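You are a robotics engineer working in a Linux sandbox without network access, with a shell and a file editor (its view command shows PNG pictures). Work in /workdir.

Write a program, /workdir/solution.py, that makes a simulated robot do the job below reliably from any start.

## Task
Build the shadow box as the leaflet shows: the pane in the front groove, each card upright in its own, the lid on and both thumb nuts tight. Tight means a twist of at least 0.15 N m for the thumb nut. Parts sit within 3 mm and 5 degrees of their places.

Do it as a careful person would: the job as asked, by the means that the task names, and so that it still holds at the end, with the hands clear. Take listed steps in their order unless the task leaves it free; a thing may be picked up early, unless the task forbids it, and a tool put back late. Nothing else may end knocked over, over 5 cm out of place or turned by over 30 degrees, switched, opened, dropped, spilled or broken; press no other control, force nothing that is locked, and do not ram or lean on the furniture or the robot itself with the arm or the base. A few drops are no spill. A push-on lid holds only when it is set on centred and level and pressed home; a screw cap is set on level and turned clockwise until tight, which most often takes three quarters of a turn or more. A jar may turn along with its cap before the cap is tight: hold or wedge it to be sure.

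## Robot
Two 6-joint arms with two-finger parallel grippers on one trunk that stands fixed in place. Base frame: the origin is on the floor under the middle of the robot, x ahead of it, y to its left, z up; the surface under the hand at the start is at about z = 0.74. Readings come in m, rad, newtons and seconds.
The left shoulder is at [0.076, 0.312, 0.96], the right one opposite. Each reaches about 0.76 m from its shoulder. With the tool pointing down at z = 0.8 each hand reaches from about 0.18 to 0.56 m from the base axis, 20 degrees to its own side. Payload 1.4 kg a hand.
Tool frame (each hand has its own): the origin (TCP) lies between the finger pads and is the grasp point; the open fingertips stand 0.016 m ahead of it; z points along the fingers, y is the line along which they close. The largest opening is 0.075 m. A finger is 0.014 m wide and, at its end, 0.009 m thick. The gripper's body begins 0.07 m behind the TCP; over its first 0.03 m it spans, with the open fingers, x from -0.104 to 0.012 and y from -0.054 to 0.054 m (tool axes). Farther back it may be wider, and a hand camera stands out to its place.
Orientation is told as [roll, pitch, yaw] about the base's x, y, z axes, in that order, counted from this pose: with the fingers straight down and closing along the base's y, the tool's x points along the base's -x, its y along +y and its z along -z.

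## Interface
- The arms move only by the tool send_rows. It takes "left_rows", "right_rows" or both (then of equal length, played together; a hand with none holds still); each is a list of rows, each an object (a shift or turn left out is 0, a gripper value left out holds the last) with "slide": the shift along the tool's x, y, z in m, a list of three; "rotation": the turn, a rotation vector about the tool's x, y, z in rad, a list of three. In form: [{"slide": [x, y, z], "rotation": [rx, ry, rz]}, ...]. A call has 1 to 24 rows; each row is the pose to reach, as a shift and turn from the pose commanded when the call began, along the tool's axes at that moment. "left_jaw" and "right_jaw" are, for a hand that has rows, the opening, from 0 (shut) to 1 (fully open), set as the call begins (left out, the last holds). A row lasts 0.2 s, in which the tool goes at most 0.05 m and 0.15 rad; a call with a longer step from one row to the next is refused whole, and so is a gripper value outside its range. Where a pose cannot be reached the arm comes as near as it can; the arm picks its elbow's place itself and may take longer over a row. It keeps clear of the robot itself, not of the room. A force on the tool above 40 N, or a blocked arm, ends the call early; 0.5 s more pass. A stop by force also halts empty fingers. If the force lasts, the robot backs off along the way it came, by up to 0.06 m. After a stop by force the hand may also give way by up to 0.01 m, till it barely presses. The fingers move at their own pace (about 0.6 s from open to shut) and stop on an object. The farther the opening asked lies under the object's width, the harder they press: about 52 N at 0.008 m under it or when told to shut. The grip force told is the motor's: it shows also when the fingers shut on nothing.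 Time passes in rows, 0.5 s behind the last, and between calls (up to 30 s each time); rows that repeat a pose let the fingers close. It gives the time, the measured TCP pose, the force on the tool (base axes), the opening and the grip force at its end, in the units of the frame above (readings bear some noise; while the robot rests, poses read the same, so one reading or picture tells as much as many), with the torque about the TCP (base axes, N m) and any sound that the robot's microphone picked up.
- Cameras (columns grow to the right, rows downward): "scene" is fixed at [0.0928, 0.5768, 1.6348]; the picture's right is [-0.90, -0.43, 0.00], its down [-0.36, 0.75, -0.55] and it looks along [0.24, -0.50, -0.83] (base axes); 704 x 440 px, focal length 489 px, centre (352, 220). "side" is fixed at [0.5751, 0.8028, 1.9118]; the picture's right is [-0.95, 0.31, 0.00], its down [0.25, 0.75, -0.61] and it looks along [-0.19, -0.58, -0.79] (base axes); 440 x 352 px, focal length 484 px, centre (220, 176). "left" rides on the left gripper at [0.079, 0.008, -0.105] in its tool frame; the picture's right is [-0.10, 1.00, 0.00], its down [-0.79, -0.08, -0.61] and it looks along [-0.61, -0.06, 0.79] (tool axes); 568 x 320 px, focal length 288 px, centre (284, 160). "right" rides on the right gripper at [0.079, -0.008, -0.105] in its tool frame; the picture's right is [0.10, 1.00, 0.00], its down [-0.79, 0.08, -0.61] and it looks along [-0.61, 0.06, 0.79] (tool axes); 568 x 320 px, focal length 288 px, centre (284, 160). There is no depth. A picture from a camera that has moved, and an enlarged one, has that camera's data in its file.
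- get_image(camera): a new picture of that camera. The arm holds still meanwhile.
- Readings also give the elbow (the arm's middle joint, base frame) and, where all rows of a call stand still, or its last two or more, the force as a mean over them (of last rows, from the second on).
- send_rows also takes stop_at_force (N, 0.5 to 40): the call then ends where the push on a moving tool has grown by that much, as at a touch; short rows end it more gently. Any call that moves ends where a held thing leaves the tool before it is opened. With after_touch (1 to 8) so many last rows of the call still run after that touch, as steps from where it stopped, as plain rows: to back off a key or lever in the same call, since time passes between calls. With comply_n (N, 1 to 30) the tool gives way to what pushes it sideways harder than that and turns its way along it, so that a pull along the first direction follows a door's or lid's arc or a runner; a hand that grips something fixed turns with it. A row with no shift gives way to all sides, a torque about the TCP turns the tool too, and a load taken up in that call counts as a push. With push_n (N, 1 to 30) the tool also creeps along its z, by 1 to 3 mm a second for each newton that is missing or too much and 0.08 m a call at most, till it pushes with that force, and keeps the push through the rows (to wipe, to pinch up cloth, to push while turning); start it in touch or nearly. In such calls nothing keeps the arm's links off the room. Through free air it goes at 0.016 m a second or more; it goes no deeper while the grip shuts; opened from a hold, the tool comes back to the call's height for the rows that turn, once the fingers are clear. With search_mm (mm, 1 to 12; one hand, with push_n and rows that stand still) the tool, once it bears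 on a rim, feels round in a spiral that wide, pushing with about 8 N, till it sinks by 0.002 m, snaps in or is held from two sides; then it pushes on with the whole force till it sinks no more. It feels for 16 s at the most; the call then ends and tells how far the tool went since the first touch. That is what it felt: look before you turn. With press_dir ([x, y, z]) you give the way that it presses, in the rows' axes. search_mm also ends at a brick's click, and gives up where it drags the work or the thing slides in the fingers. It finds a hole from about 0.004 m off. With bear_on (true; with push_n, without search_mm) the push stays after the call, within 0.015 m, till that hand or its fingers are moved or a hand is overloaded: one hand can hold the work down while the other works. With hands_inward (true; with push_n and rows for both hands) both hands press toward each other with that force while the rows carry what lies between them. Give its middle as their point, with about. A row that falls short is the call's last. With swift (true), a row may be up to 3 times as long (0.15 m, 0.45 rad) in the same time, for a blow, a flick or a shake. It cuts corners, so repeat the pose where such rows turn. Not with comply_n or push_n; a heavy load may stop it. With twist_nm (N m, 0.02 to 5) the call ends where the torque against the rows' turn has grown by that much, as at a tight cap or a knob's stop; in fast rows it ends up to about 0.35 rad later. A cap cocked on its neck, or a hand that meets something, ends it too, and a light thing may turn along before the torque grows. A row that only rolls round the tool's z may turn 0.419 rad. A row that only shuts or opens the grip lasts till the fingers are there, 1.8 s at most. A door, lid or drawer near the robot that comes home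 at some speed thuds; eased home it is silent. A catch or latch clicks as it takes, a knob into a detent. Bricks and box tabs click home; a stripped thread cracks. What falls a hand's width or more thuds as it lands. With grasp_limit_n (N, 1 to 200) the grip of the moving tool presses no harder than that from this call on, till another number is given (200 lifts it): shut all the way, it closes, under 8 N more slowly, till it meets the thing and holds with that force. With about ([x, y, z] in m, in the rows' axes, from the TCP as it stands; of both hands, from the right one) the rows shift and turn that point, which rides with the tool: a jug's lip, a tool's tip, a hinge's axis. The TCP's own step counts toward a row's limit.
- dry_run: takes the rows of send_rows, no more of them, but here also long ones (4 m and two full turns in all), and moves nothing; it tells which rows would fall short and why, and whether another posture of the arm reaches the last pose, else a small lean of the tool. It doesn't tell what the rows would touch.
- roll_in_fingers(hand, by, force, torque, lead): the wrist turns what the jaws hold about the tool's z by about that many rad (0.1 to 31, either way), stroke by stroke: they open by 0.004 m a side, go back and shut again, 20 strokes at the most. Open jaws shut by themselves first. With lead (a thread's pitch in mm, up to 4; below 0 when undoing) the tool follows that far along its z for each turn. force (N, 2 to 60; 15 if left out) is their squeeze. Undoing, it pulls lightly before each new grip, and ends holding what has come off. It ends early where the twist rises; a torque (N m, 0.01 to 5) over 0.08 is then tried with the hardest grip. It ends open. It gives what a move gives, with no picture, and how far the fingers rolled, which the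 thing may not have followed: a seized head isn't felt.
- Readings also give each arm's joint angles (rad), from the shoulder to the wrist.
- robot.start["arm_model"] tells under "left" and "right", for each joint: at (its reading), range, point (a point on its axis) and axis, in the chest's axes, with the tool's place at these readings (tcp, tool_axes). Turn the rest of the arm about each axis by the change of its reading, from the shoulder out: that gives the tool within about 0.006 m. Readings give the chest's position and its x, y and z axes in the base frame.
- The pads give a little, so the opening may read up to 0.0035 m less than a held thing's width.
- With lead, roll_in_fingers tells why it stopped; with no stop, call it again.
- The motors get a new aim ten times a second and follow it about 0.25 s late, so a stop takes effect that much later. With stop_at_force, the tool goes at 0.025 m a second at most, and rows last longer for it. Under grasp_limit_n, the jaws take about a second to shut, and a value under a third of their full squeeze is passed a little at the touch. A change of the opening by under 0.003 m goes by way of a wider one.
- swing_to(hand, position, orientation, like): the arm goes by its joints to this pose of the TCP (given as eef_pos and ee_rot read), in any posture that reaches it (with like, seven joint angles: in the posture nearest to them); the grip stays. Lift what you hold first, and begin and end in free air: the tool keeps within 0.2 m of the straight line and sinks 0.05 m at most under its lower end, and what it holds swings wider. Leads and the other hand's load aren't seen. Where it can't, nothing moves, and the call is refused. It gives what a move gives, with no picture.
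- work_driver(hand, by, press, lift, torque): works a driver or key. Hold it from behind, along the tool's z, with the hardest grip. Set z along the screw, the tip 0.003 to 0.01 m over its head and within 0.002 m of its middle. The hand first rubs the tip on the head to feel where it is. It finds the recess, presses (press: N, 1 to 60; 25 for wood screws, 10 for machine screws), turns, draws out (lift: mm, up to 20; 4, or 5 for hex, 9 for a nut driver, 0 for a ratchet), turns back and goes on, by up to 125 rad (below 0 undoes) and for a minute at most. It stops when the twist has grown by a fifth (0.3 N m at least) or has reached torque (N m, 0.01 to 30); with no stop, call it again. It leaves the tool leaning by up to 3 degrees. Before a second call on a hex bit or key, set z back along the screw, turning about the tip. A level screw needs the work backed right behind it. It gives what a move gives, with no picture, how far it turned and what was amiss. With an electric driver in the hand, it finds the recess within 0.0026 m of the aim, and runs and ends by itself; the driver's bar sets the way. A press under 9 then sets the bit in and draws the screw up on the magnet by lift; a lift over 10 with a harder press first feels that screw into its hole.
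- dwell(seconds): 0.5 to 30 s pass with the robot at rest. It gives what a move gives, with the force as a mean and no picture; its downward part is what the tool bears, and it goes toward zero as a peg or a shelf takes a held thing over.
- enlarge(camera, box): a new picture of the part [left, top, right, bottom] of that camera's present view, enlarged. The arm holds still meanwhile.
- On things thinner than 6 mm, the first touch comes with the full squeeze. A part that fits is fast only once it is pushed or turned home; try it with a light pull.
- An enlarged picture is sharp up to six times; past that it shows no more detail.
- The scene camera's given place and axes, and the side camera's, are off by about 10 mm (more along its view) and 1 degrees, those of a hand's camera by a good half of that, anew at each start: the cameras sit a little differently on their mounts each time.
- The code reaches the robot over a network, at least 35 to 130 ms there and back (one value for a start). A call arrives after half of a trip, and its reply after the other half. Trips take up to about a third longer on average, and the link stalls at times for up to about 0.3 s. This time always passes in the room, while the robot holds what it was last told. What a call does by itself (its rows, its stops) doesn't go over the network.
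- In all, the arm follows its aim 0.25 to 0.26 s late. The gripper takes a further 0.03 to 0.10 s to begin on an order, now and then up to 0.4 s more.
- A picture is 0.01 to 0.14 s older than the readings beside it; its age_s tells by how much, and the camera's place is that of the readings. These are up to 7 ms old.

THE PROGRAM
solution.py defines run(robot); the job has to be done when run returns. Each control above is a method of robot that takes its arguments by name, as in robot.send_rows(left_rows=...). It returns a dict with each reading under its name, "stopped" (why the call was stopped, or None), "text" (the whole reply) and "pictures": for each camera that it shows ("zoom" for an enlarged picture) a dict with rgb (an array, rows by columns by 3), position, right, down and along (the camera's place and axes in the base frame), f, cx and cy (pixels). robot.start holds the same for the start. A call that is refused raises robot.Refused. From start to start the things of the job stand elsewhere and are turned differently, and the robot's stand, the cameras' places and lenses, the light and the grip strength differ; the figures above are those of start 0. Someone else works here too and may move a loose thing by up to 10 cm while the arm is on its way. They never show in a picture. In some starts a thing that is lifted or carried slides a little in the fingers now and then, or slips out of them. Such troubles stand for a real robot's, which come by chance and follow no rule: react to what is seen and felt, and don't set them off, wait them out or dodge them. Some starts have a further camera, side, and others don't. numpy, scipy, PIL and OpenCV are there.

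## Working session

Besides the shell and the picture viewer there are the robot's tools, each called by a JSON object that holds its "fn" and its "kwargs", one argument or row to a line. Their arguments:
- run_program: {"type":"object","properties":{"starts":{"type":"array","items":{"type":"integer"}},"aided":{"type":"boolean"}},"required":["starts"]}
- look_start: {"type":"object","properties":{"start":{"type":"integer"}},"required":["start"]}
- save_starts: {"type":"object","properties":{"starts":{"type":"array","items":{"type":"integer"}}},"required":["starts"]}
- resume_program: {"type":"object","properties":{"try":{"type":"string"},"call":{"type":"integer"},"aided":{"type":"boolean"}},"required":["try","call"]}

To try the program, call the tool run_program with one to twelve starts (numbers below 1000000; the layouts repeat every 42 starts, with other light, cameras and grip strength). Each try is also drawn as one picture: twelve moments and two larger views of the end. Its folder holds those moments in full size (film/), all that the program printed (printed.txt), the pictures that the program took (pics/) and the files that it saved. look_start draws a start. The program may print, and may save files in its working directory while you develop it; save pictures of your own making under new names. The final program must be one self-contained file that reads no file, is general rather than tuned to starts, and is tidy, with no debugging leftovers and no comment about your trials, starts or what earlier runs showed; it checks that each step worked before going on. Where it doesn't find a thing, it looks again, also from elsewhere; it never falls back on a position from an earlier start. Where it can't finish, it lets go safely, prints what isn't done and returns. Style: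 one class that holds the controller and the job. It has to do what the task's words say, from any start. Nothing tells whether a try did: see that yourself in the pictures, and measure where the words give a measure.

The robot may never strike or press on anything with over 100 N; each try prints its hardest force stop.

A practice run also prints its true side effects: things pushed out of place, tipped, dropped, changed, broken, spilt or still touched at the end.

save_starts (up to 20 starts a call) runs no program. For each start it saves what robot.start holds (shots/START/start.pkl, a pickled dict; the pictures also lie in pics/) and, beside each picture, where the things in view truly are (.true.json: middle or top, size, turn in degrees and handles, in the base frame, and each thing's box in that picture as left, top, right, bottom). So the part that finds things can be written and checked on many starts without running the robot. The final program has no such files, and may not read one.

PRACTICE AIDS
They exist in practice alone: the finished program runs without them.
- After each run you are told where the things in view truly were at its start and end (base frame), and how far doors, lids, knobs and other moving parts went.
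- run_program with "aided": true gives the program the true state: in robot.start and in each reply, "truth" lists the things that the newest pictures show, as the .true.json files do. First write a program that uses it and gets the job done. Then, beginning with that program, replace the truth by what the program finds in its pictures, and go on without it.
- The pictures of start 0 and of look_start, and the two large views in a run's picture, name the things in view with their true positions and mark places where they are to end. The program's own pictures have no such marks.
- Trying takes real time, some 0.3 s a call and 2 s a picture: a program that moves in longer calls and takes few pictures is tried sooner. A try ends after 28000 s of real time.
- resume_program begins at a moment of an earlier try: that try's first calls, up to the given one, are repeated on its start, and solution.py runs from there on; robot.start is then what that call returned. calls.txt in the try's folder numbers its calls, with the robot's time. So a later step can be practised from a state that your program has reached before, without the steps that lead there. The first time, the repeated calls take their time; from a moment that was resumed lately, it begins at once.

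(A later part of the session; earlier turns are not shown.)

```bash
cd /workdir && cat src/a_head.py src/b_arm.py src/c_shapes.py src/d_parts.py src/d_zgrips.py
```

```text
"""Builds the shadow box: eight sheets from back to front, the lid, two thumb nuts.

Things are found by fitting the edges of their known shapes to the pictures: roughly in
the fixed camera, then closely in the hand cameras, relative to the fingers.
"""
import itertools
from contextlib import suppress
from types import SimpleNamespace

import cv2
import numpy as np
from scipy.optimize import least_squares, linear_sum_assignment
from scipy.sparse.csgraph import dijkstra
from scipy.spatial import ConvexHull
from scipy.spatial.transform import Rotation

MM = 0.001
DEG = np.pi / 180
TABLE = 0.74


# ---------------------------------------------------------------- poses (4 x 4 matrices)

def shift(x=0.0, y=0.0, z=0.0):
    offset = np.stack(np.broadcast_arrays(x, y, z), -1)
    pose = np.tile(np.eye(4), offset.shape[:-1] + (1, 1))
    pose[..., :3, 3] = offset
    return pose


def turn(x=0.0, y=0.0, z=0.0):
    vector = np.stack(np.broadcast_arrays(x, y, z), -1)
    pose = np.tile(np.eye(4), vector.shape[:-1] + (1, 1))
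    pose[..., :3, :3] = Rotation.from_rotvec(vector.reshape(-1, 3)).as_matrix().reshape(vector.shape + (3,))
    return pose


def inverse(pose):
    back = pose.copy()
    back[..., :3, :3] = np.swapaxes(pose[..., :3, :3], -1, -2)
    back[..., :3, 3:] = -back[..., :3, :3] @ pose[..., :3, 3:]
    return back


def apply(pose, points):
    moved = np.asarray(points) @ np.swapaxes(pose[..., :3, :3], -1, -2)
    return moved + (pose[..., None, :3, 3] if pose.ndim > 2 else pose[:3, 3])


def step_pose(step):
    return shift(*step[:3]) @ turn(*step[3:])


def step_between(a, b):
    """Shift and rotation vector that lead from pose a to pose b, in a's axes."""
    rel = inverse(a) @ b
    return np.r_[rel[:3, 3], Rotation.from_matrix(rel[:3, :3]).as_rotvec()]


def along(a, b, shares):
    """Poses on the straight way from a to b."""
    step = np.multiply.outer(step_between(a, b), shares)
    return a @ shift(*step[:3]) @ turn(*step[3:])


def gap(a, b):
    step = step_between(a, b)
    return np.linalg.norm(step[:3]), np.linalg.norm(step[3:])


def close(a, b):
    distance, angle = gap(a, b)
    return distance < 0.022 and angle < 0.2


def standing(x, y, yaw, z=TABLE):
    return shift(x, y, z) @ turn(z=yaw)


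def yaw_of(pose):
    return np.arctan2(pose[..., 1, 0], pose[..., 0, 0])


def level(pose):
    return standing(pose[0, 3], pose[1, 3], yaw_of(pose))


def wrap(angle, period=2 * np.pi):
    return (angle + period / 2) % period - period / 2


def grid(*axes):
    return np.stack(np.meshgrid(*axes, indexing='ij'), -1).reshape(-1, len(axes))


SAME = np.eye(4)
DOWN = turn(y=np.pi)
FACINGS = turn(z=np.array([0, np.pi]))


# ---------------------------------------------------------------- the arms

SIDE = {'left': -1, 'right': 1}
OTHER = {'left': 'right', 'right': 'left'}
JOINT_LOW = np.array([-2.583, -1.536, 0.035, -1.536, 0.035, -2.059])
JOINT_HIGH = np.array([3.019, 2.059, 3.054, 1.536, 3.107, 2.059])
UPPER_ARM, FOREARM, WRIST_LINK = 0.264, np.hypot(0.06, 0.245), 0.074
FOREARM_BEND = np.arctan2(0.06, 0.245)
WRIST_TO_TCP = shift(0.044, 0, 0.1663)
CAMERA_POINT = np.array([0.079, 0, -0.105, 1])


def shoulder(hand):
    return shift(0.06, -0.3 * SIDE[hand], 0.96)


def link_poses(hand, joints):
    """Poses of the forearm (at the elbow), the wrist link and the tool."""
    q, side = np.moveaxis(np.asarray(joints), -1, 0), SIDE[hand]
    elbow = shoulder(hand) @ turn(z=side * q[0]) @ shift(0.02) @ turn(y=q[1]) @ shift(z=UPPER_ARM) @ turn(y=q[2])
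    wrist = elbow @ shift(-0.06, 0, 0.245) @ turn(y=q[3])
    tool = wrist @ shift(z=WRIST_LINK) @ turn(x=side * (q[4] - np.pi / 2)) @ turn(z=side * q[5]) @ WRIST_TO_TCP
    return elbow, wrist, tool


def joints_for(hand, tool):
    """Joint angles for tool poses, and how far (0.1 m counts 1) the arm is from full stretch or its own column."""
    side, rows = SIDE[hand], np.moveaxis(tool[..., :3, :], -2, 0)
    x, y, z = (row @ inverse(WRIST_TO_TCP)[:, 3] - at for row, at in zip(rows, shoulder(hand)[:3, 3]))
    bearing = np.arctan2(y, x)
    cos, sin = np.cos(bearing)[..., None], np.sin(bearing)[..., None]
    outward, across = cos * rows[0] + sin * rows[1], cos * rows[1] - sin * rows[0]
    pitch = np.arctan2(outward[..., 2], rows[2][..., 2]) % (2 * np.pi)
    swing = np.arcsin(np.clip(-across[..., 2], -1, 1))
    roll = np.arctan2(across[..., 0], across[..., 1])
    out, up = np.hypot(x, y) - 0.02 - WRIST_LINK * np.sin(pitch), z - WRIST_LINK * np.cos(pitch)
    span = np.hypot(out, up)
    bend = np.arccos(np.clip((span ** 2 - UPPER_ARM ** 2 - FOREARM ** 2) / (2 * UPPER_ARM * FOREARM), -1, 1))
    lift = np.arctan2(out, up) - np.arctan2(FOREARM * np.sin(bend), UPPER_ARM + FOREARM * np.cos(bend))
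    bend = bend + FOREARM_BEND
    joints = np.stack([side * bearing, lift, bend, pitch - lift - bend, np.pi / 2 + side * swing, side * roll], -1)
    off_column = np.hypot(*(row @ CAMERA_POINT - at for row, at in zip(rows[:2], shoulder(hand)[:2, 3]))) - 0.075
    return joints, 10 * np.minimum(UPPER_ARM + FOREARM - span, off_column)


# ---------------------------------------------------------------- shapes (sizes in mm)

def block(xs, ys, zs):
    return grid(xs, ys, zs).astype(float)


def ring(radius, z, x=0.0, sides=24):
    angle = np.arange(sides) * 2 * np.pi / sides
    return np.c_[x + radius * np.cos(angle), radius * np.sin(angle), np.full(sides, z)]


def mirrored(solids):
    return solids + [np.asarray(solid) * [-1, 1, 1] for solid in solids]


def facets(corners):
    """Planes and edges (two ends, two face normals) of a convex solid."""
    hull = ConvexHull(corners)
    planes, face = np.unique(hull.equations.round(6) + 0.0, axis=0, return_inverse=True)
    face = face.ravel()
    edges = [(*hull.points[np.delete(hull.simplices[i], k)], planes[face[i], :3], planes[face[j], :3])
             for i, others in enumerate(hull.neighbors) for k, j in enumerate(others)
             if face[i] < face[j]]
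    return planes, edges


def hole_rim(x, z, radius):
    rim = ring(radius, z, x, 12)
    return [(a, b, np.array([0.0, 0.0, 1.0]), ([x, 0, z] - (a + b) / 2) / radius)
            for a, b in zip(rim, np.roll(rim, 1, 0))]


def spread_out(points, count):
    """The indices of so many of the points, each as far as can be from those before."""
    chosen, distance = [0], np.full(len(points), np.inf)
    while len(chosen) < min(count, len(points)):
        distance = np.minimum(distance, np.linalg.norm(points - points[chosen[-1]], axis=1))
        chosen.append(distance.argmax())
    return chosen


def sparse(points, count):
    return points[spread_out(points, count)]


def balls_in(low, high):
    """Centres and radii of balls that fill a block."""
    radius = (high - low).min() / 2
    counts = 1 + np.ceil((high - low - 2.01 * radius) / max(1.4 * radius, 20 * MM)).astype(int)
    centres = grid(*[np.linspace(a + radius, b - radius, n) for a, b, n in zip(low, high, counts)])
    return np.c_[centres, np.full(len(centres), radius)]


def make_shape(solids, colour=None, rims=(), outside=(), spacing=4.0, glass=()):
    """Convex solids, points along those edges that stand free, and points in and around them."""
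    parts = [facets(solid) for solid in solids]
    shape = SimpleNamespace(colour=colour, opaque=colour is not None, solids=[solid * MM for solid in solids],
                            planes=[planes * [1, 1, 1, MM] for planes, _ in parts],
                            outside=np.reshape(outside, (-1, 3)) * MM)
    shape.screens = shape.planes * shape.opaque + [facets(solid)[0] * [1, 1, 1, MM] for solid in glass]
    shape.low, shape.high = np.vstack(shape.solids).min(0), np.vstack(shape.solids).max(0)
    shape.bounds = [(s.min(0), s.max(0)) for s in shape.solids] if len(solids) < 6 else [(shape.low, shape.high)]
    shape.balls = np.vstack([balls_in(*bounds) for bounds in shape.bounds])
    cloud = np.random.default_rng(0).uniform(shape.low, shape.high, (3000, 3))
    shape.inside = sparse(cloud[depth_in(shape, cloud) > 0], 48)
    rows = []
    for is_rim, edges in ((0, [e for _, edges in parts for e in edges]), (1, rims)):
        for a, b, first, second in edges:
            length = np.linalg.norm(b - a)
            count = max(1, round(length / spacing))
            rows += [np.r_[(a + (b - a) * (k + 0.5) / count) * MM, (b - a) / length, first, second, is_rim]
                     for k in range(count)]
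    rows = np.array(rows)
    points, first, second = rows[:, :3], rows[:, 6:9], rows[:, 9:12]
    inward = -(first + second) / np.linalg.norm(first + second, axis=1)[:, None]
    touching = sum(depth_in(shape, points + 0.2 * MM * (normal + 0.5 * inward)) > 0 for normal in (first, second))
    rows = rows[(touching == 0) | (rows[:, 12] == 1)]
    shape.points, shape.along, shape.first, shape.second = np.split(rows[:, :12], 4, axis=1)
    shape.sharp = (shape.first * shape.second).sum(1) < 0.75
    return shape


def depth_in(shape, points):
    """How far inside the shape the points lie (below zero: outside)."""
    return np.max([-(points @ planes[:, :3].T + planes[:, 3]).max(-1) for planes in shape.planes], axis=0)


def hidden_by(shape, pose, eye, points):
    """Whether the shape lies between the eye and each point."""
    local = inverse(pose)
    eye, lines = apply(local, eye), (points - eye) @ local[:3, :3].T
    hidden = np.zeros(len(points), bool)
    for planes in shape.screens:
        room = -(planes[:, :3] @ eye + planes[:, 3]) - 0.03 * MM
        rate = lines @ planes[:, :3].T
        with np.errstate(divide='ignore', invalid='ignore'):
            at = room / rate
        enter = np.where(rate < 0, at, 0).max(1)
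        leave = np.where(rate >= 0, at, 1).min(1)
        hidden |= enter < np.minimum(leave, 1)
    return hidden


# ---------------------------------------------------------------- the parts and the hand

# A colour: hue and its leeway (degrees), least and most saturation, least and most brightness.
WOOD = (-54, 14, 0.21, 1.1, 0, 300)
PALE_WOOD = (-58, 17, 0.13, 0.65, 35, 300)
BRASS = (-77, 11, 0.45, 1.3, 35, 300)
BLACK = (0, 200, -1, 0.2, -20, 120)
WHITE = (0, 200, -1, 0.1, 120, 300)
MAT = (136, 16, 0.11, 0.25, 60, 300)

# From the back groove to the front one: colour (none: clear), and the height of the part below its window.
SHEETS = {
    'backing': ((-82, 11, 0.45, 1.4, 25, 300), 100),
    'sky': ((119, 15, 0.27, 1.0, -20, 150), 100),
    'mountain': ((67, 22, 0.22, 1.0, 10, 300), 60),
    'hill': ((179, 15, 0.25, 1.2, 10, 300), 44),
    'village': ((-4, 18, 0.4, 2.5, 0, 300), 22),
    'fir': ((-154, 16, 0.14, 1.2, -20, 200), 18),
    'snow': ((0, 200, -1, 0.09, 100, 300), 16),
    'pane': (None, 100),
}
BOX_TOP, BOX_FLOOR, STUD_X, STUD_TOP = 119.0, 18.0, 80.0, 136.0
LID_THICK, LID_TOP, NUT_HIGH, SHEET_HIGH, HOLDER_BASE = 8.0, 26.0, 14.0, 100.0, 6.0
GROOVES = 42.0 - 12.0 * np.arange(8)
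SLOTS = np.array([-72.0, -24.0, 24.0, 72.0])
IN_SLOTS = shift(0, SLOTS * MM, HOLDER_BASE * MM)
HOLDERS = {'village holder': ('village', 'snow', 'mountain', 'backing'), 'pane holder': ('pane', 'fir', 'hill', 'sky')}
NUTS = ('first nut', 'second nut')
STEPS = (*SHEETS, 'lid', *NUTS)
TURNS = {'lid': 180, **dict.fromkeys(NUTS, 1)}


def box_shape():
    half = [np.vstack([block((71, 89), (-56, 56), (BOX_FLOOR, BOX_TOP - 5)), block((73.5, 89), (-56, 56), (BOX_TOP,))])]
    for near, far in zip(np.r_[GROOVES + 2, -56], np.r_[50.3, GROOVES - 2]):
        half.append(np.vstack([block((64.7, 71), (near, far), (BOX_FLOOR, BOX_TOP - 5)),
                               block((64.7, 73.5), (near + 2.55, far - 2.55), (BOX_TOP,))]))
    return make_shape(mirrored(half) + [block((-89, 89), (-56, 56), (2, BOX_FLOOR)),
                                        block((-73.5, 73.5), (50.3, 56), (BOX_FLOOR, BOX_TOP)),
                                        block((-64.7, 64.7), (-56, -50.2), (BOX_FLOOR, 24.4))], WOOD)


def studs_shape():
    stud = np.vstack([ring(3, BOX_TOP, STUD_X, 12), ring(3, STUD_TOP - 1, STUD_X, 12), ring(2, STUD_TOP, STUD_X, 12)])
    return make_shape(mirrored([stud]), BRASS, spacing=3.0)


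def lid_shape():
    bars = mirrored([block((66, 89), (-56, 56), (0, LID_THICK))])
    bars += [block((-66, 66), (48.2 * side, 56 * side), (0, LID_THICK)) for side in (-1, 1)]
    around = np.vstack([grid((-100, 100), (-30, 0, 30), (0,)), grid((-60, -20, 20, 60), (-68, 68), (0,)),
                        grid((-50, -35, 35, 50), (-30, -10, 10, 30), (3,))])
    return make_shape(bars + [block((-8, 8), (-47.5, 47.5), (5.5, LID_TOP))], WOOD,
                      hole_rim(STUD_X, LID_THICK, 4) + hole_rim(-STUD_X, LID_THICK, 4), around,
                      glass=[block((-66, 66), (-48.2, 48.2), (2, 5))])


def holder_shape():
    rails = [block((-45, 45), (y + 2 * side, y + 8 * side), (HOLDER_BASE, 28)) for y in SLOTS for side in (-1, 1)]
    return make_shape([block((-45, 45), (-90, 90), (0, HOLDER_BASE))] + rails, PALE_WOOD)


def nut_shape():
    solids = [np.vstack([ring(12.7, 5), ring(12.7, NUT_HIGH)]), np.vstack([ring(8, 0, sides=12), ring(8, 5, sides=12)])]
    return make_shape(solids, BRASS, hole_rim(0, NUT_HIGH, 3.2), ring(26, 7, sides=40), spacing=2.0)


def sheet_shape(colour, foot):
    thick = (-1.5, 1.5)
    if foot == SHEET_HIGH:
        return make_shape([block((-70, 70), thick, (0, SHEET_HIGH))], colour, spacing=3.0)
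    bars = mirrored([block((60, 70), thick, (0, SHEET_HIGH))])
    return make_shape(bars + [block((-60, 60), thick, z) for z in ((0, foot), (90, SHEET_HIGH))], colour, spacing=3.0)


def leaflet_shape():
    """The foot of the leaflet, which stands out against the mat."""
    mat = np.vstack([grid(np.linspace(-195, 195, 14), (-8, -16), (0,)), grid((-222, 222), (0, 8, 16), (0,))])
    return make_shape([np.vstack([block((-210, 210), (0, 3), (0,)), block((-210, 210), (25.5, 28.5), (70,))])],
                      WHITE, outside=mat, spacing=10.0)


def finger_shape(side):
    cuts = [block(x, (0, side * thick), (z,)) for z, x, thick in (
        (15, (-5.9, 6.2), 2.6), (-14.1, (-27.1, 8.3), 6.2), (-30, (-36.6, 9), 12), (-50, (-50.6, 9.9), 19.4),
        (-57, (-69, 10.3), 21.5), (-70, (-100, 11), 21.5))]
    return make_shape([np.vstack(pair) for pair in zip(cuts, cuts[1:])], BLACK, spacing=2.0)


SHAPES = {name: sheet_shape(*look) for name, look in SHEETS.items()}
SHAPES.update(box=box_shape(), studs=studs_shape(), lid=lid_shape(), holder=holder_shape(), nut=nut_shape(),
              leaflet=leaflet_shape())
FINGERS = {side: finger_shape(side) for side in (-1, 1)}
# Blocks round the rest of the arm, each with the link that carries it (forearm, wrist, tool).
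ARM = [(link, make_shape([block(*sides)], BLACK, spacing=100.0)) for link, sides in (
    (0, ((-90, 20), (-42, 42), (-52, 250))), (1, ((-100, 45), (-42, 42), (-45, 110))),
    (2, ((-104, 12), (-58, 58), (-100, -67))), (2, ((-82, -6), (-38, 38), (-166, -100))),
    (2, ((0, 105), (-22, 22), (-136, -92))))]
TRUNK = make_shape([block((-200, 160), (-430, 430), (790, 865))], BLACK, spacing=1000.0)
FINGER_BALLS = {side: np.c_[sparse(shape.points, 20), np.full(20, 3 * MM)] for side, shape in FINGERS.items()}


def fingers(opening):
    return [(shape, shift(y=side * opening / 2)) for side, shape in FINGERS.items()]


def arm_parts(hand, joints, opening):
    links = link_poses(hand, joints)
    return [(shape, links[link]) for link, shape in ARM] + [(shape, links[2] @ at) for shape, at in fingers(opening)]


# ---------------------------------------------------------------- grips and seats

WIDEST, FINGERTIP = 75 * MM, 16 * MM


def pinches(walls, top, depth, spots, tilts):
    """Tool poses that pinch the top of walls which run along their x, each with how awkward it is."""
    wall, spot, flip, tilt = grid(range(len(walls)), np.array(spots) * MM, (0, np.pi), np.array(tilts) * DEG).T
    tips = walls[wall.astype(int)] @ shift(spot, 0, (top - depth) * MM) @ turn(z=flip) @ DOWN @ turn(y=tilt)
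    return tips @ shift(z=-FINGERTIP), 20 * spot ** 2 + 0.09 * (tilt / abs(tilt).max()) ** 2


def make_kind(grips, widths, opening, seats=None, moves=None):
    """How a kind of thing is gripped, what the jaws then read, its seats in the box and its moves there."""
    return SimpleNamespace(grips=grips[0], awkward=grips[1], widths=np.array(widths) * MM, opening=opening * MM,
                           seats=seats, moves=moves)


SHEET_DEPTH, SHEET_DROP, SHEET_HOVER = 14.0, 17.0, 122.0
THREAD_START, PITCH, NUT_JAWS = 6.0, 1 * MM, 40 * MM
TILTS, NUT_TILTS = (-42, -30, -20, -10, 0, 12), (0, 13, 23)
BOX_BLOCK = SAME, SHAPES['box'].low, SHAPES['box'].high + [0, 0, (STUD_TOP - BOX_TOP) * MM]
BOX_WALLS = np.array([shift(y=53 * MM), *(FACINGS @ shift(77 * MM) @ turn(z=np.pi / 2))])
ROLLS = turn(z=np.arange(0, 360, 20) * DEG)
ON_NUT = shift(z=6.5 * MM + FINGERTIP) @ DOWN
ON_STUDS = shift(np.array([[-STUD_X], [STUD_X]]) * MM, 0, (BOX_TOP + LID_THICK) * MM)
KINDS = {name: make_kind(pinches(SAME[None], SHEET_HIGH, SHEET_DEPTH, (-50, -25, 0, 25, 50), TILTS), (0.9, 4.5), 34,
                         shift(0, groove * MM, BOX_FLOOR * MM) @ FACINGS, shift(z=np.array([SHEET_DROP, SHEET_HOVER]) * MM))
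         for name, groove in zip(SHEETS, GROOVES)}
KINDS.update({name: make_kind(pinches(ROLLS[:len(ROLLS) // 2], NUT_HIGH, 10.5, (0,), NUT_TILTS), (21, 28), 50,
                              (ON_STUDS @ ROLLS).reshape(-1, 4, 4), np.array([*turn(z=np.array([-0.6, 0.6])), shift(z=0.03)]))
              for name in NUTS})
KINDS.update({name: make_kind(pinches(IN_SLOTS[:3], SHEET_HIGH, 20, (-30, 0, 30), TILTS), (0.9, 4.5), 34) for name in HOLDERS})
KINDS.update(box=make_kind(pinches(BOX_WALLS, BOX_TOP, 25, (-35, 0, 35), TILTS), (3, 27), 50),
             lid=make_kind(pinches(turn(z=np.pi / 2)[None], LID_TOP, 16, (0,), TILTS), (12, 18), 44,
                           shift(z=BOX_TOP * MM) @ FACINGS, shift(z=np.array([0, 0.035]))))
```

```bash
cd /workdir && cat src/e_vision.py src/f_space.py
```

```text
# ---------------------------------------------------------------- pictures

def chroma(rgb):
    logs = np.log(np.asarray(rgb, np.float32) + 12)
    return logs[..., 0] - logs[..., 1], logs[..., 2] - logs[..., 1]


def white_balance(picture):
    """Channel gains that make the robot's dark parts grey."""
    rgb = cv2.blur(np.asarray(picture['rgb'], np.float32), (5, 5)).reshape(-1, 3)
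    dark = rgb[(rgb.mean(1) > 25) & (rgb.mean(1) < 75) & (np.hypot(*chroma(rgb)) < 0.25)]
    return np.float32(np.median(dark[:, 1:2] / dark, axis=0)) if len(dark) > 100 else np.ones(3, np.float32)


def likeness(colour, rgb):
    """From 0 to 1: how well pixels suit a colour. An overexposed pixel may be further off in hue."""
    if colour is None:
        return np.ones(rgb.shape[:-1], np.float32)
    hue, leeway, palest, deepest, darkest, brightest = colour
    red, blue = chroma(rgb)
    off = abs(wrap(np.degrees(np.arctan2(blue, red)) - hue, 360))
    depth, level, glare = np.hypot(red, blue), rgb.mean(-1), np.clip(rgb.max(-1) - 220, 0, 25)
    room = [(leeway + glare - off) / 6, (depth - palest * (1 - glare / 80)) / 0.05, (deepest - depth) / 0.05,
            (level - darkest) / 20, (brightest - level) / 20]
    return np.clip(np.min(room, axis=0) + 0.5, 0, 1)


def camera_pose(picture):
    pose = shift(*picture['position'])
    pose[:3, :3] = Rotation.from_matrix(np.array([picture['right'], picture['down'], picture['along']]).T).as_matrix()
    return pose


def make_view(picture, pose, gains):
    """A picture with its lens, its camera's pose, and the things that may block its sight."""
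    image = cv2.GaussianBlur(np.asarray(picture['rgb'], np.float32) * gains, (0, 0), 0.7)
    return SimpleNamespace(image=image, pose=pose, f=picture['f'], blockers=[], size=np.array(image.shape[1::-1]),
                           layers={}, centre=np.array([picture['cx'], picture['cy']]) - 0.5)


def project(view, points):
    local = apply(inverse(view.pose), points)
    return local[..., :2] / np.maximum(local[..., 2:], 0.005) * view.f + view.centre


def rays(view, pixels):
    return np.c_[(pixels - view.centre) / view.f, np.ones(len(pixels))] @ view.pose[:3, :3].T


def in_frame(view, pixels, border=2):
    return ((pixels > border) & (pixels < view.size - 1 - border)).all(-1)


def sample(image, pixels):
    pixels = np.float32(pixels)
    return cv2.remap(image, pixels[..., 0], pixels[..., 1], cv2.INTER_LINEAR, borderMode=cv2.BORDER_REPLICATE)


def covered(view, things):
    """One where the opaque ones of these (shape, pose) lie in the picture, zero elsewhere."""
    mask = np.zeros(view.image.shape[:2], np.float32)
    for shape, pose in things:
        for solid in shape.solids if shape.opaque else ():
            if (apply(inverse(view.pose) @ pose, solid)[:, 2] > 0.005).all():
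                cv2.fillConvexPoly(mask, cv2.convexHull(np.int32(project(view, apply(pose, solid)).round())), 1)
    return mask


def colour_score(views, parts, poses, probes=48):
    """From 0 to 1 for each pose: how well the parts' colours fill their outlines and stay within them."""
    parts = [part for part in parts if part[0].opaque]
    within, around = np.zeros((2, len(poses), 2))
    for view in views:
        sight = 1 - covered(view, view.blockers)
        blur = 3 * MM * view.f / np.linalg.norm(poses[:, :3, 3].mean(0) - view.pose[:3, 3])
        cameras = np.float32((inverse(view.pose) @ poses)[:, :3])
        for shape, offset in parts:
            if shape.colour not in view.layers:
                view.layers[shape.colour] = cv2.GaussianBlur(likeness(shape.colour, view.image), (0, 0), blur)
            layers = np.pad(np.dstack([view.layers[shape.colour] * sight, sight]), ((1, 1), (1, 1), (0, 0)))
            points = apply(offset, np.vstack([shape.inside[:probes], shape.outside[::48 // probes]]))
            for batch in (slice(first, first + 20000) for first in range(0, len(poses), 20000)):
                local = cameras[batch] @ np.float32(np.c_[points, np.ones(len(points))].T)
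                pixels = local[:, :2] * (view.f / np.maximum(local[:, 2:], 0.005)) + np.float32(view.centre[:, None] + 1)
                found = sample(layers, pixels.swapaxes(1, 2))
                within[batch] += found[:, :probes].sum(1)
                around[batch] += found[:, probes:].sum(1)
    return within[:, 0] / (within[:, 1] + 0.4 * probes * len(parts) + 1e-9) * (1 - around[:, 0] / (around[:, 1] + 1))


def likely_poses(views, parts, poses, count):
    """The poses with the best colour scores; no two alike."""
    if len(poses) > 4000:
        poses = poses[np.argsort(-colour_score(views, parts, poses, 8))[:max(4000, len(poses) // 25)]]
    score, best = colour_score(views, parts, poses), []
    while len(best) < count and score.max() > 0:
        best.append(poses[score.argmax()])
        near = np.linalg.norm(poses[:, :3, 3] - best[-1][:3, 3], axis=1) < 20 * MM
        score[near & (poses[:, :3, 0] @ best[-1][:3, 0] > 0.94)] = -1
    return best


def visible_edges(view, shape, pose, blockers, rough=False, limit=600):
    """The shape's edge points that the view shows (rough: on its silhouette), with their outward normals."""
    eye = view.pose[:3, 3]
    sight = apply(inverse(pose), eye) - shape.points
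    faces = [(normals * sight).sum(1) > 0 for normals in (shape.first, shape.second)]
    outline = faces[0] != faces[1]
    index = np.flatnonzero(outline | (faces[0] & shape.sharp))
    index = index[in_frame(view, project(view, apply(pose, shape.points[index])))]
    points = shape.points[index]
    pixels = project(view, apply(pose, points))
    tangent = project(view, apply(pose, points + MM * shape.along[index])) - pixels
    normal = tangent[:, ::-1] * [1, -1] / np.maximum(np.linalg.norm(tangent, axis=1), 1e-9)[:, None]
    outward = project(view, apply(pose, points + MM * (shape.first + shape.second)[index])) - pixels
    normal *= np.where((outward * normal).sum(1) < 0, -1, 1)[:, None]
    column, row = np.clip(pixels + 2.5 * normal, 0, view.size - 1).round().astype(int).T
    border = outline[index] & (covered(view, [(shape, pose)])[row, column] == 0)
    keep = np.flatnonzero(border | (not rough))
    for other, where in blockers:
        keep = keep[~hidden_by(other, where, eye, apply(pose, points[keep]))]
    if len(keep) > limit:
        keep = keep[np.linspace(0, len(keep) - 1, limit).astype(int)]
    return SimpleNamespace(points=points[keep], pixels=pixels[keep], normal=normal[keep], border=border[keep],
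                           outline=outline[index][keep], length=np.linalg.norm(tangent[keep], axis=1))


def edge_candidates(view, shape, edges, reach):
    """For each edge point, offsets along its normal and how clear an edge of the shape lies there."""
    offsets = np.arange(-reach - 2.5, reach + 2.6, 0.5)
    line = edges.pixels[:, None] + offsets[None, :, None] * edges.normal[:, None]
    tangent = (edges.normal[:, ::-1] * [1, -1])[:, None]
    colours = sum(sample(view.image, line + k * tangent) for k in (-2, -1, 0, 1, 2)) / 5
    level = np.sqrt(colours[:, 1:-1].mean(-1) + 20) / 11
    slope = np.linalg.norm(colours[:, 2:] - colours[:, :-2], axis=-1) / level
    before, peak, after = slope[:, 3:-5], slope[:, 4:-4], slope[:, 5:-3]
    offsets = offsets[5:-5] + 0.25 * np.clip((before - after) / np.minimum(before + after - 2 * peak, -1e-6), -1, 1)
    alike = likeness(shape.colour, colours)
    inner, outer = np.maximum(alike[:, :-10], alike[:, 2:-8]), alike[:, 10:]
    suits = np.where(edges.outline[:, None], inner, np.minimum(inner, outer))
    if shape.colour is not None:
        suits = np.where(edges.border[:, None], inner * (1 - 0.75 * np.minimum(outer, alike[:, 8:-2])), suits)
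    clear = np.clip((peak - 1.5) / 5, 0, 1) * (peak > before) * (peak >= after) * suits
    return offsets, clear * (1 + 0.25 * np.log1p(peak / 10))


def fit(views, parts, pose, sigma, reaches=(6, 4, 3, 2), prior=None):
    """Moves the pose of a rigid group of (shape, offset) till its edges lie on those in the views.

    sigma: how far it may stray from the prior, along and about its own axes. reaches: how far
    edges are sought in each round, in pixels. Gives the pose, the share of the visible edge
    points that are matched, their number, and how firmly the pose is held (as a matrix root).
    """
    prior = pose if prior is None else prior
    stiffness = np.diag(1 / np.square(sigma))
    for reach in reaches:
        sets, placed = [], [(shape, pose @ offset) for shape, offset in parts]
        for view, (shape, offset) in itertools.product(views, parts):
            edges = visible_edges(view, shape, pose @ offset, view.blockers + placed, reach > 3)
            if len(edges.points) > 3:
                edges.points = apply(offset, edges.points)
                sets.append((view, edges, *edge_candidates(view, shape, edges, reach)))
        if not sets:
            return SimpleNamespace(pose=pose, share=0.0, count=0, firm=np.sqrt(stiffness))
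        for width in (0.7 * reach, 0.45 * reach, 0.3 * reach):
            normal_matrix, pull, matched = stiffness.copy(), stiffness @ step_between(pose, prior), []
            for view, edges, offsets, clear in sets:
                local = apply(inverse(view.pose) @ pose, edges.points)
                moved = ((project(view, apply(pose, edges.points)) - edges.pixels) * edges.normal).sum(1)
                miss = offsets - moved[:, None]
                merit = clear / (1 + np.square(miss / width)) ** 2
                best = merit.argmax(1)[:, None]
                weight, error = (np.take_along_axis(a, best, 1)[:, 0] for a in (merit, miss))
                slope = np.c_[edges.normal, -(edges.normal * local[:, :2]).sum(1) / local[:, 2]] * view.f / local[:, 2:]
                slope = slope @ view.pose[:3, :3].T @ pose[:3, :3]
                rows = np.c_[slope, np.cross(edges.points, slope)]
                weight = weight / (2.0 * width) ** 2
                normal_matrix += rows.T @ (rows * weight[:, None])
                pull += rows.T @ (error * weight)
                matched.append((np.minimum(clear, 1) * np.exp(-0.5 * np.square(miss / 0.8))).max(1))
            pose = pose @ step_pose(np.linalg.solve(normal_matrix, pull))
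    matched = np.concatenate(matched)
    spread = np.linalg.inv(normal_matrix) + np.diag(np.square([0.15 * MM] * 3 + [0.08 * DEG] * 3))
    return SimpleNamespace(pose=pose, share=matched.mean(), count=matched.sum(),
                           firm=np.linalg.inv(np.linalg.cholesky(spread)))


def reconcile(near, far):
    """The poses of two things on which two views agree best, given both fits in each; the far camera may be anywhere."""
    fits = [*near, *far]

    def poses(x):
        first, second, third = (found.pose @ step_pose(step) for found, step in zip(fits, x.reshape(3, 6)))
        return first, second, third, third @ inverse(first) @ second

    def misses(x):
        return np.concatenate([found.firm @ step_between(found.pose, pose) for found, pose in zip(fits, poses(x))])

    return poses(least_squares(misses, np.zeros(18), x_scale=MM).x)[:2]


def best_of(fits):
    return max(fits, key=lambda found: found.count * found.share)


def trusted(found):
    return found.share > 0.33 and found.count > 18


# ---------------------------------------------------------------- free space

def slab(xs, ys, zs):
    return SAME, *np.array([xs, ys, zs]).T


def blocks_of(things):
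    return [(pose, low, high) for shape, pose in things for low, high in shape.bounds]


def padded(blocks):
    return [(pose, low - 0.015, high + 0.015) for pose, low, high in blocks]


def moved_balls(pose, balls):
    centres = apply(pose, balls[:, :3])
    return np.concatenate([centres, np.broadcast_to(balls[:, 3:], centres.shape[:-1] + (1,))], -1)


def clearance(balls, blocks):
    """For each set of balls, the least distance to the blocks (below zero: inside one); 0.1 m at most."""
    least, balls = np.full(balls.shape[:-2], 0.1), np.float32(balls)
    for pose, low, high in blocks:
        local = (balls[..., :3] - np.float32(apply(pose, (low + high) / 2))) @ np.float32(pose[:3, :3])
        x, y, z = np.moveaxis(abs(local) - np.float32(high - low) / 2, -1, 0)
        outside = np.sqrt(np.maximum(x, 0) ** 2 + np.maximum(y, 0) ** 2 + np.maximum(z, 0) ** 2)
        least = np.minimum(least, (outside + np.minimum(np.maximum(np.maximum(x, y), z), 0) - balls[..., 3]).min(-1))
    return least


def in_sight(eyes, marks, blocks):
    """For each eye, the share of the marks that the blocks do not hide from it."""
    lines = marks[:, None] + (eyes[:, None, None] - marks[:, None]) * np.linspace(0.03, 0.8, 20)[:, None]
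    return (clearance(np.concatenate([lines, 0 * lines[..., :1]], -1), blocks) > 0).mean(1)


def arm_balls(hand, joints, opening, load=()):
    links = link_poses(hand, joints)
    sets = [(links[link], shape.balls) for link, shape in ARM]
    sets += [(links[2] @ shift(y=side * opening / 2), balls) for side, balls in FINGER_BALLS.items()]
    sets += [(links[2] @ offset, shape.balls) for shape, offset in load]
    return np.concatenate([moved_balls(*pair) for pair in sets], -2)


JOINT_LEVERS = np.array([0.45, 0.5, 0.4, 0.27, 0.2, 0.14])
PARKS = grid((-0.5, -0.25, 0, 0.25), (-0.45, -0.25), (0.9, 1.3, 1.6, 1.9), (1.0, 1.4), (np.pi / 2,), (0,))
DETOURS = grid((0,), (0, -0.12, -0.26, -0.5), (-0.2, 0, 0.25), (-0.25, 0, 0.2), (0,), (0,))


def joint_line(start, goal, step):
    return np.linspace(start, goal, 2 + int(joint_way(start, goal) / step))


def joint_way(a, b):
    return np.linalg.norm((a - b) * JOINT_LEVERS, axis=-1)


def find_route(start, goal, space, wanted):
    """Corners of a short way through joint space that keeps its distance; space gives that distance."""
    vias = np.vstack([end + DETOURS for end in (start, goal, (start + goal) / 2)])
    vias = vias[((vias > JOINT_LOW + 0.05) & (vias < JOINT_HIGH - 0.05)).all(1)]
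    nodes = np.vstack([start, goal, vias[space(vias) > 0.4 * wanted]])
    cost = joint_way(nodes[:, None], nodes) + 0.03
    tried = set()
    while True:
        before, corners = dijkstra(cost, indices=0, return_predecessors=True)[1], [1]
        while corners[0]:
            corners.insert(0, before[corners[0]])
        fresh = [leg for leg in zip(corners, corners[1:]) if leg not in tried]
        if not fresh:
            return nodes[corners]
        for leg in fresh:
            room = space(joint_line(*nodes[list(leg)], 0.012))
            cost[leg] += 0.03 * np.sum(np.maximum(1 - room / wanted, 0) ** 2 + 30 * (room < 0))
            tried.add(leg)
```

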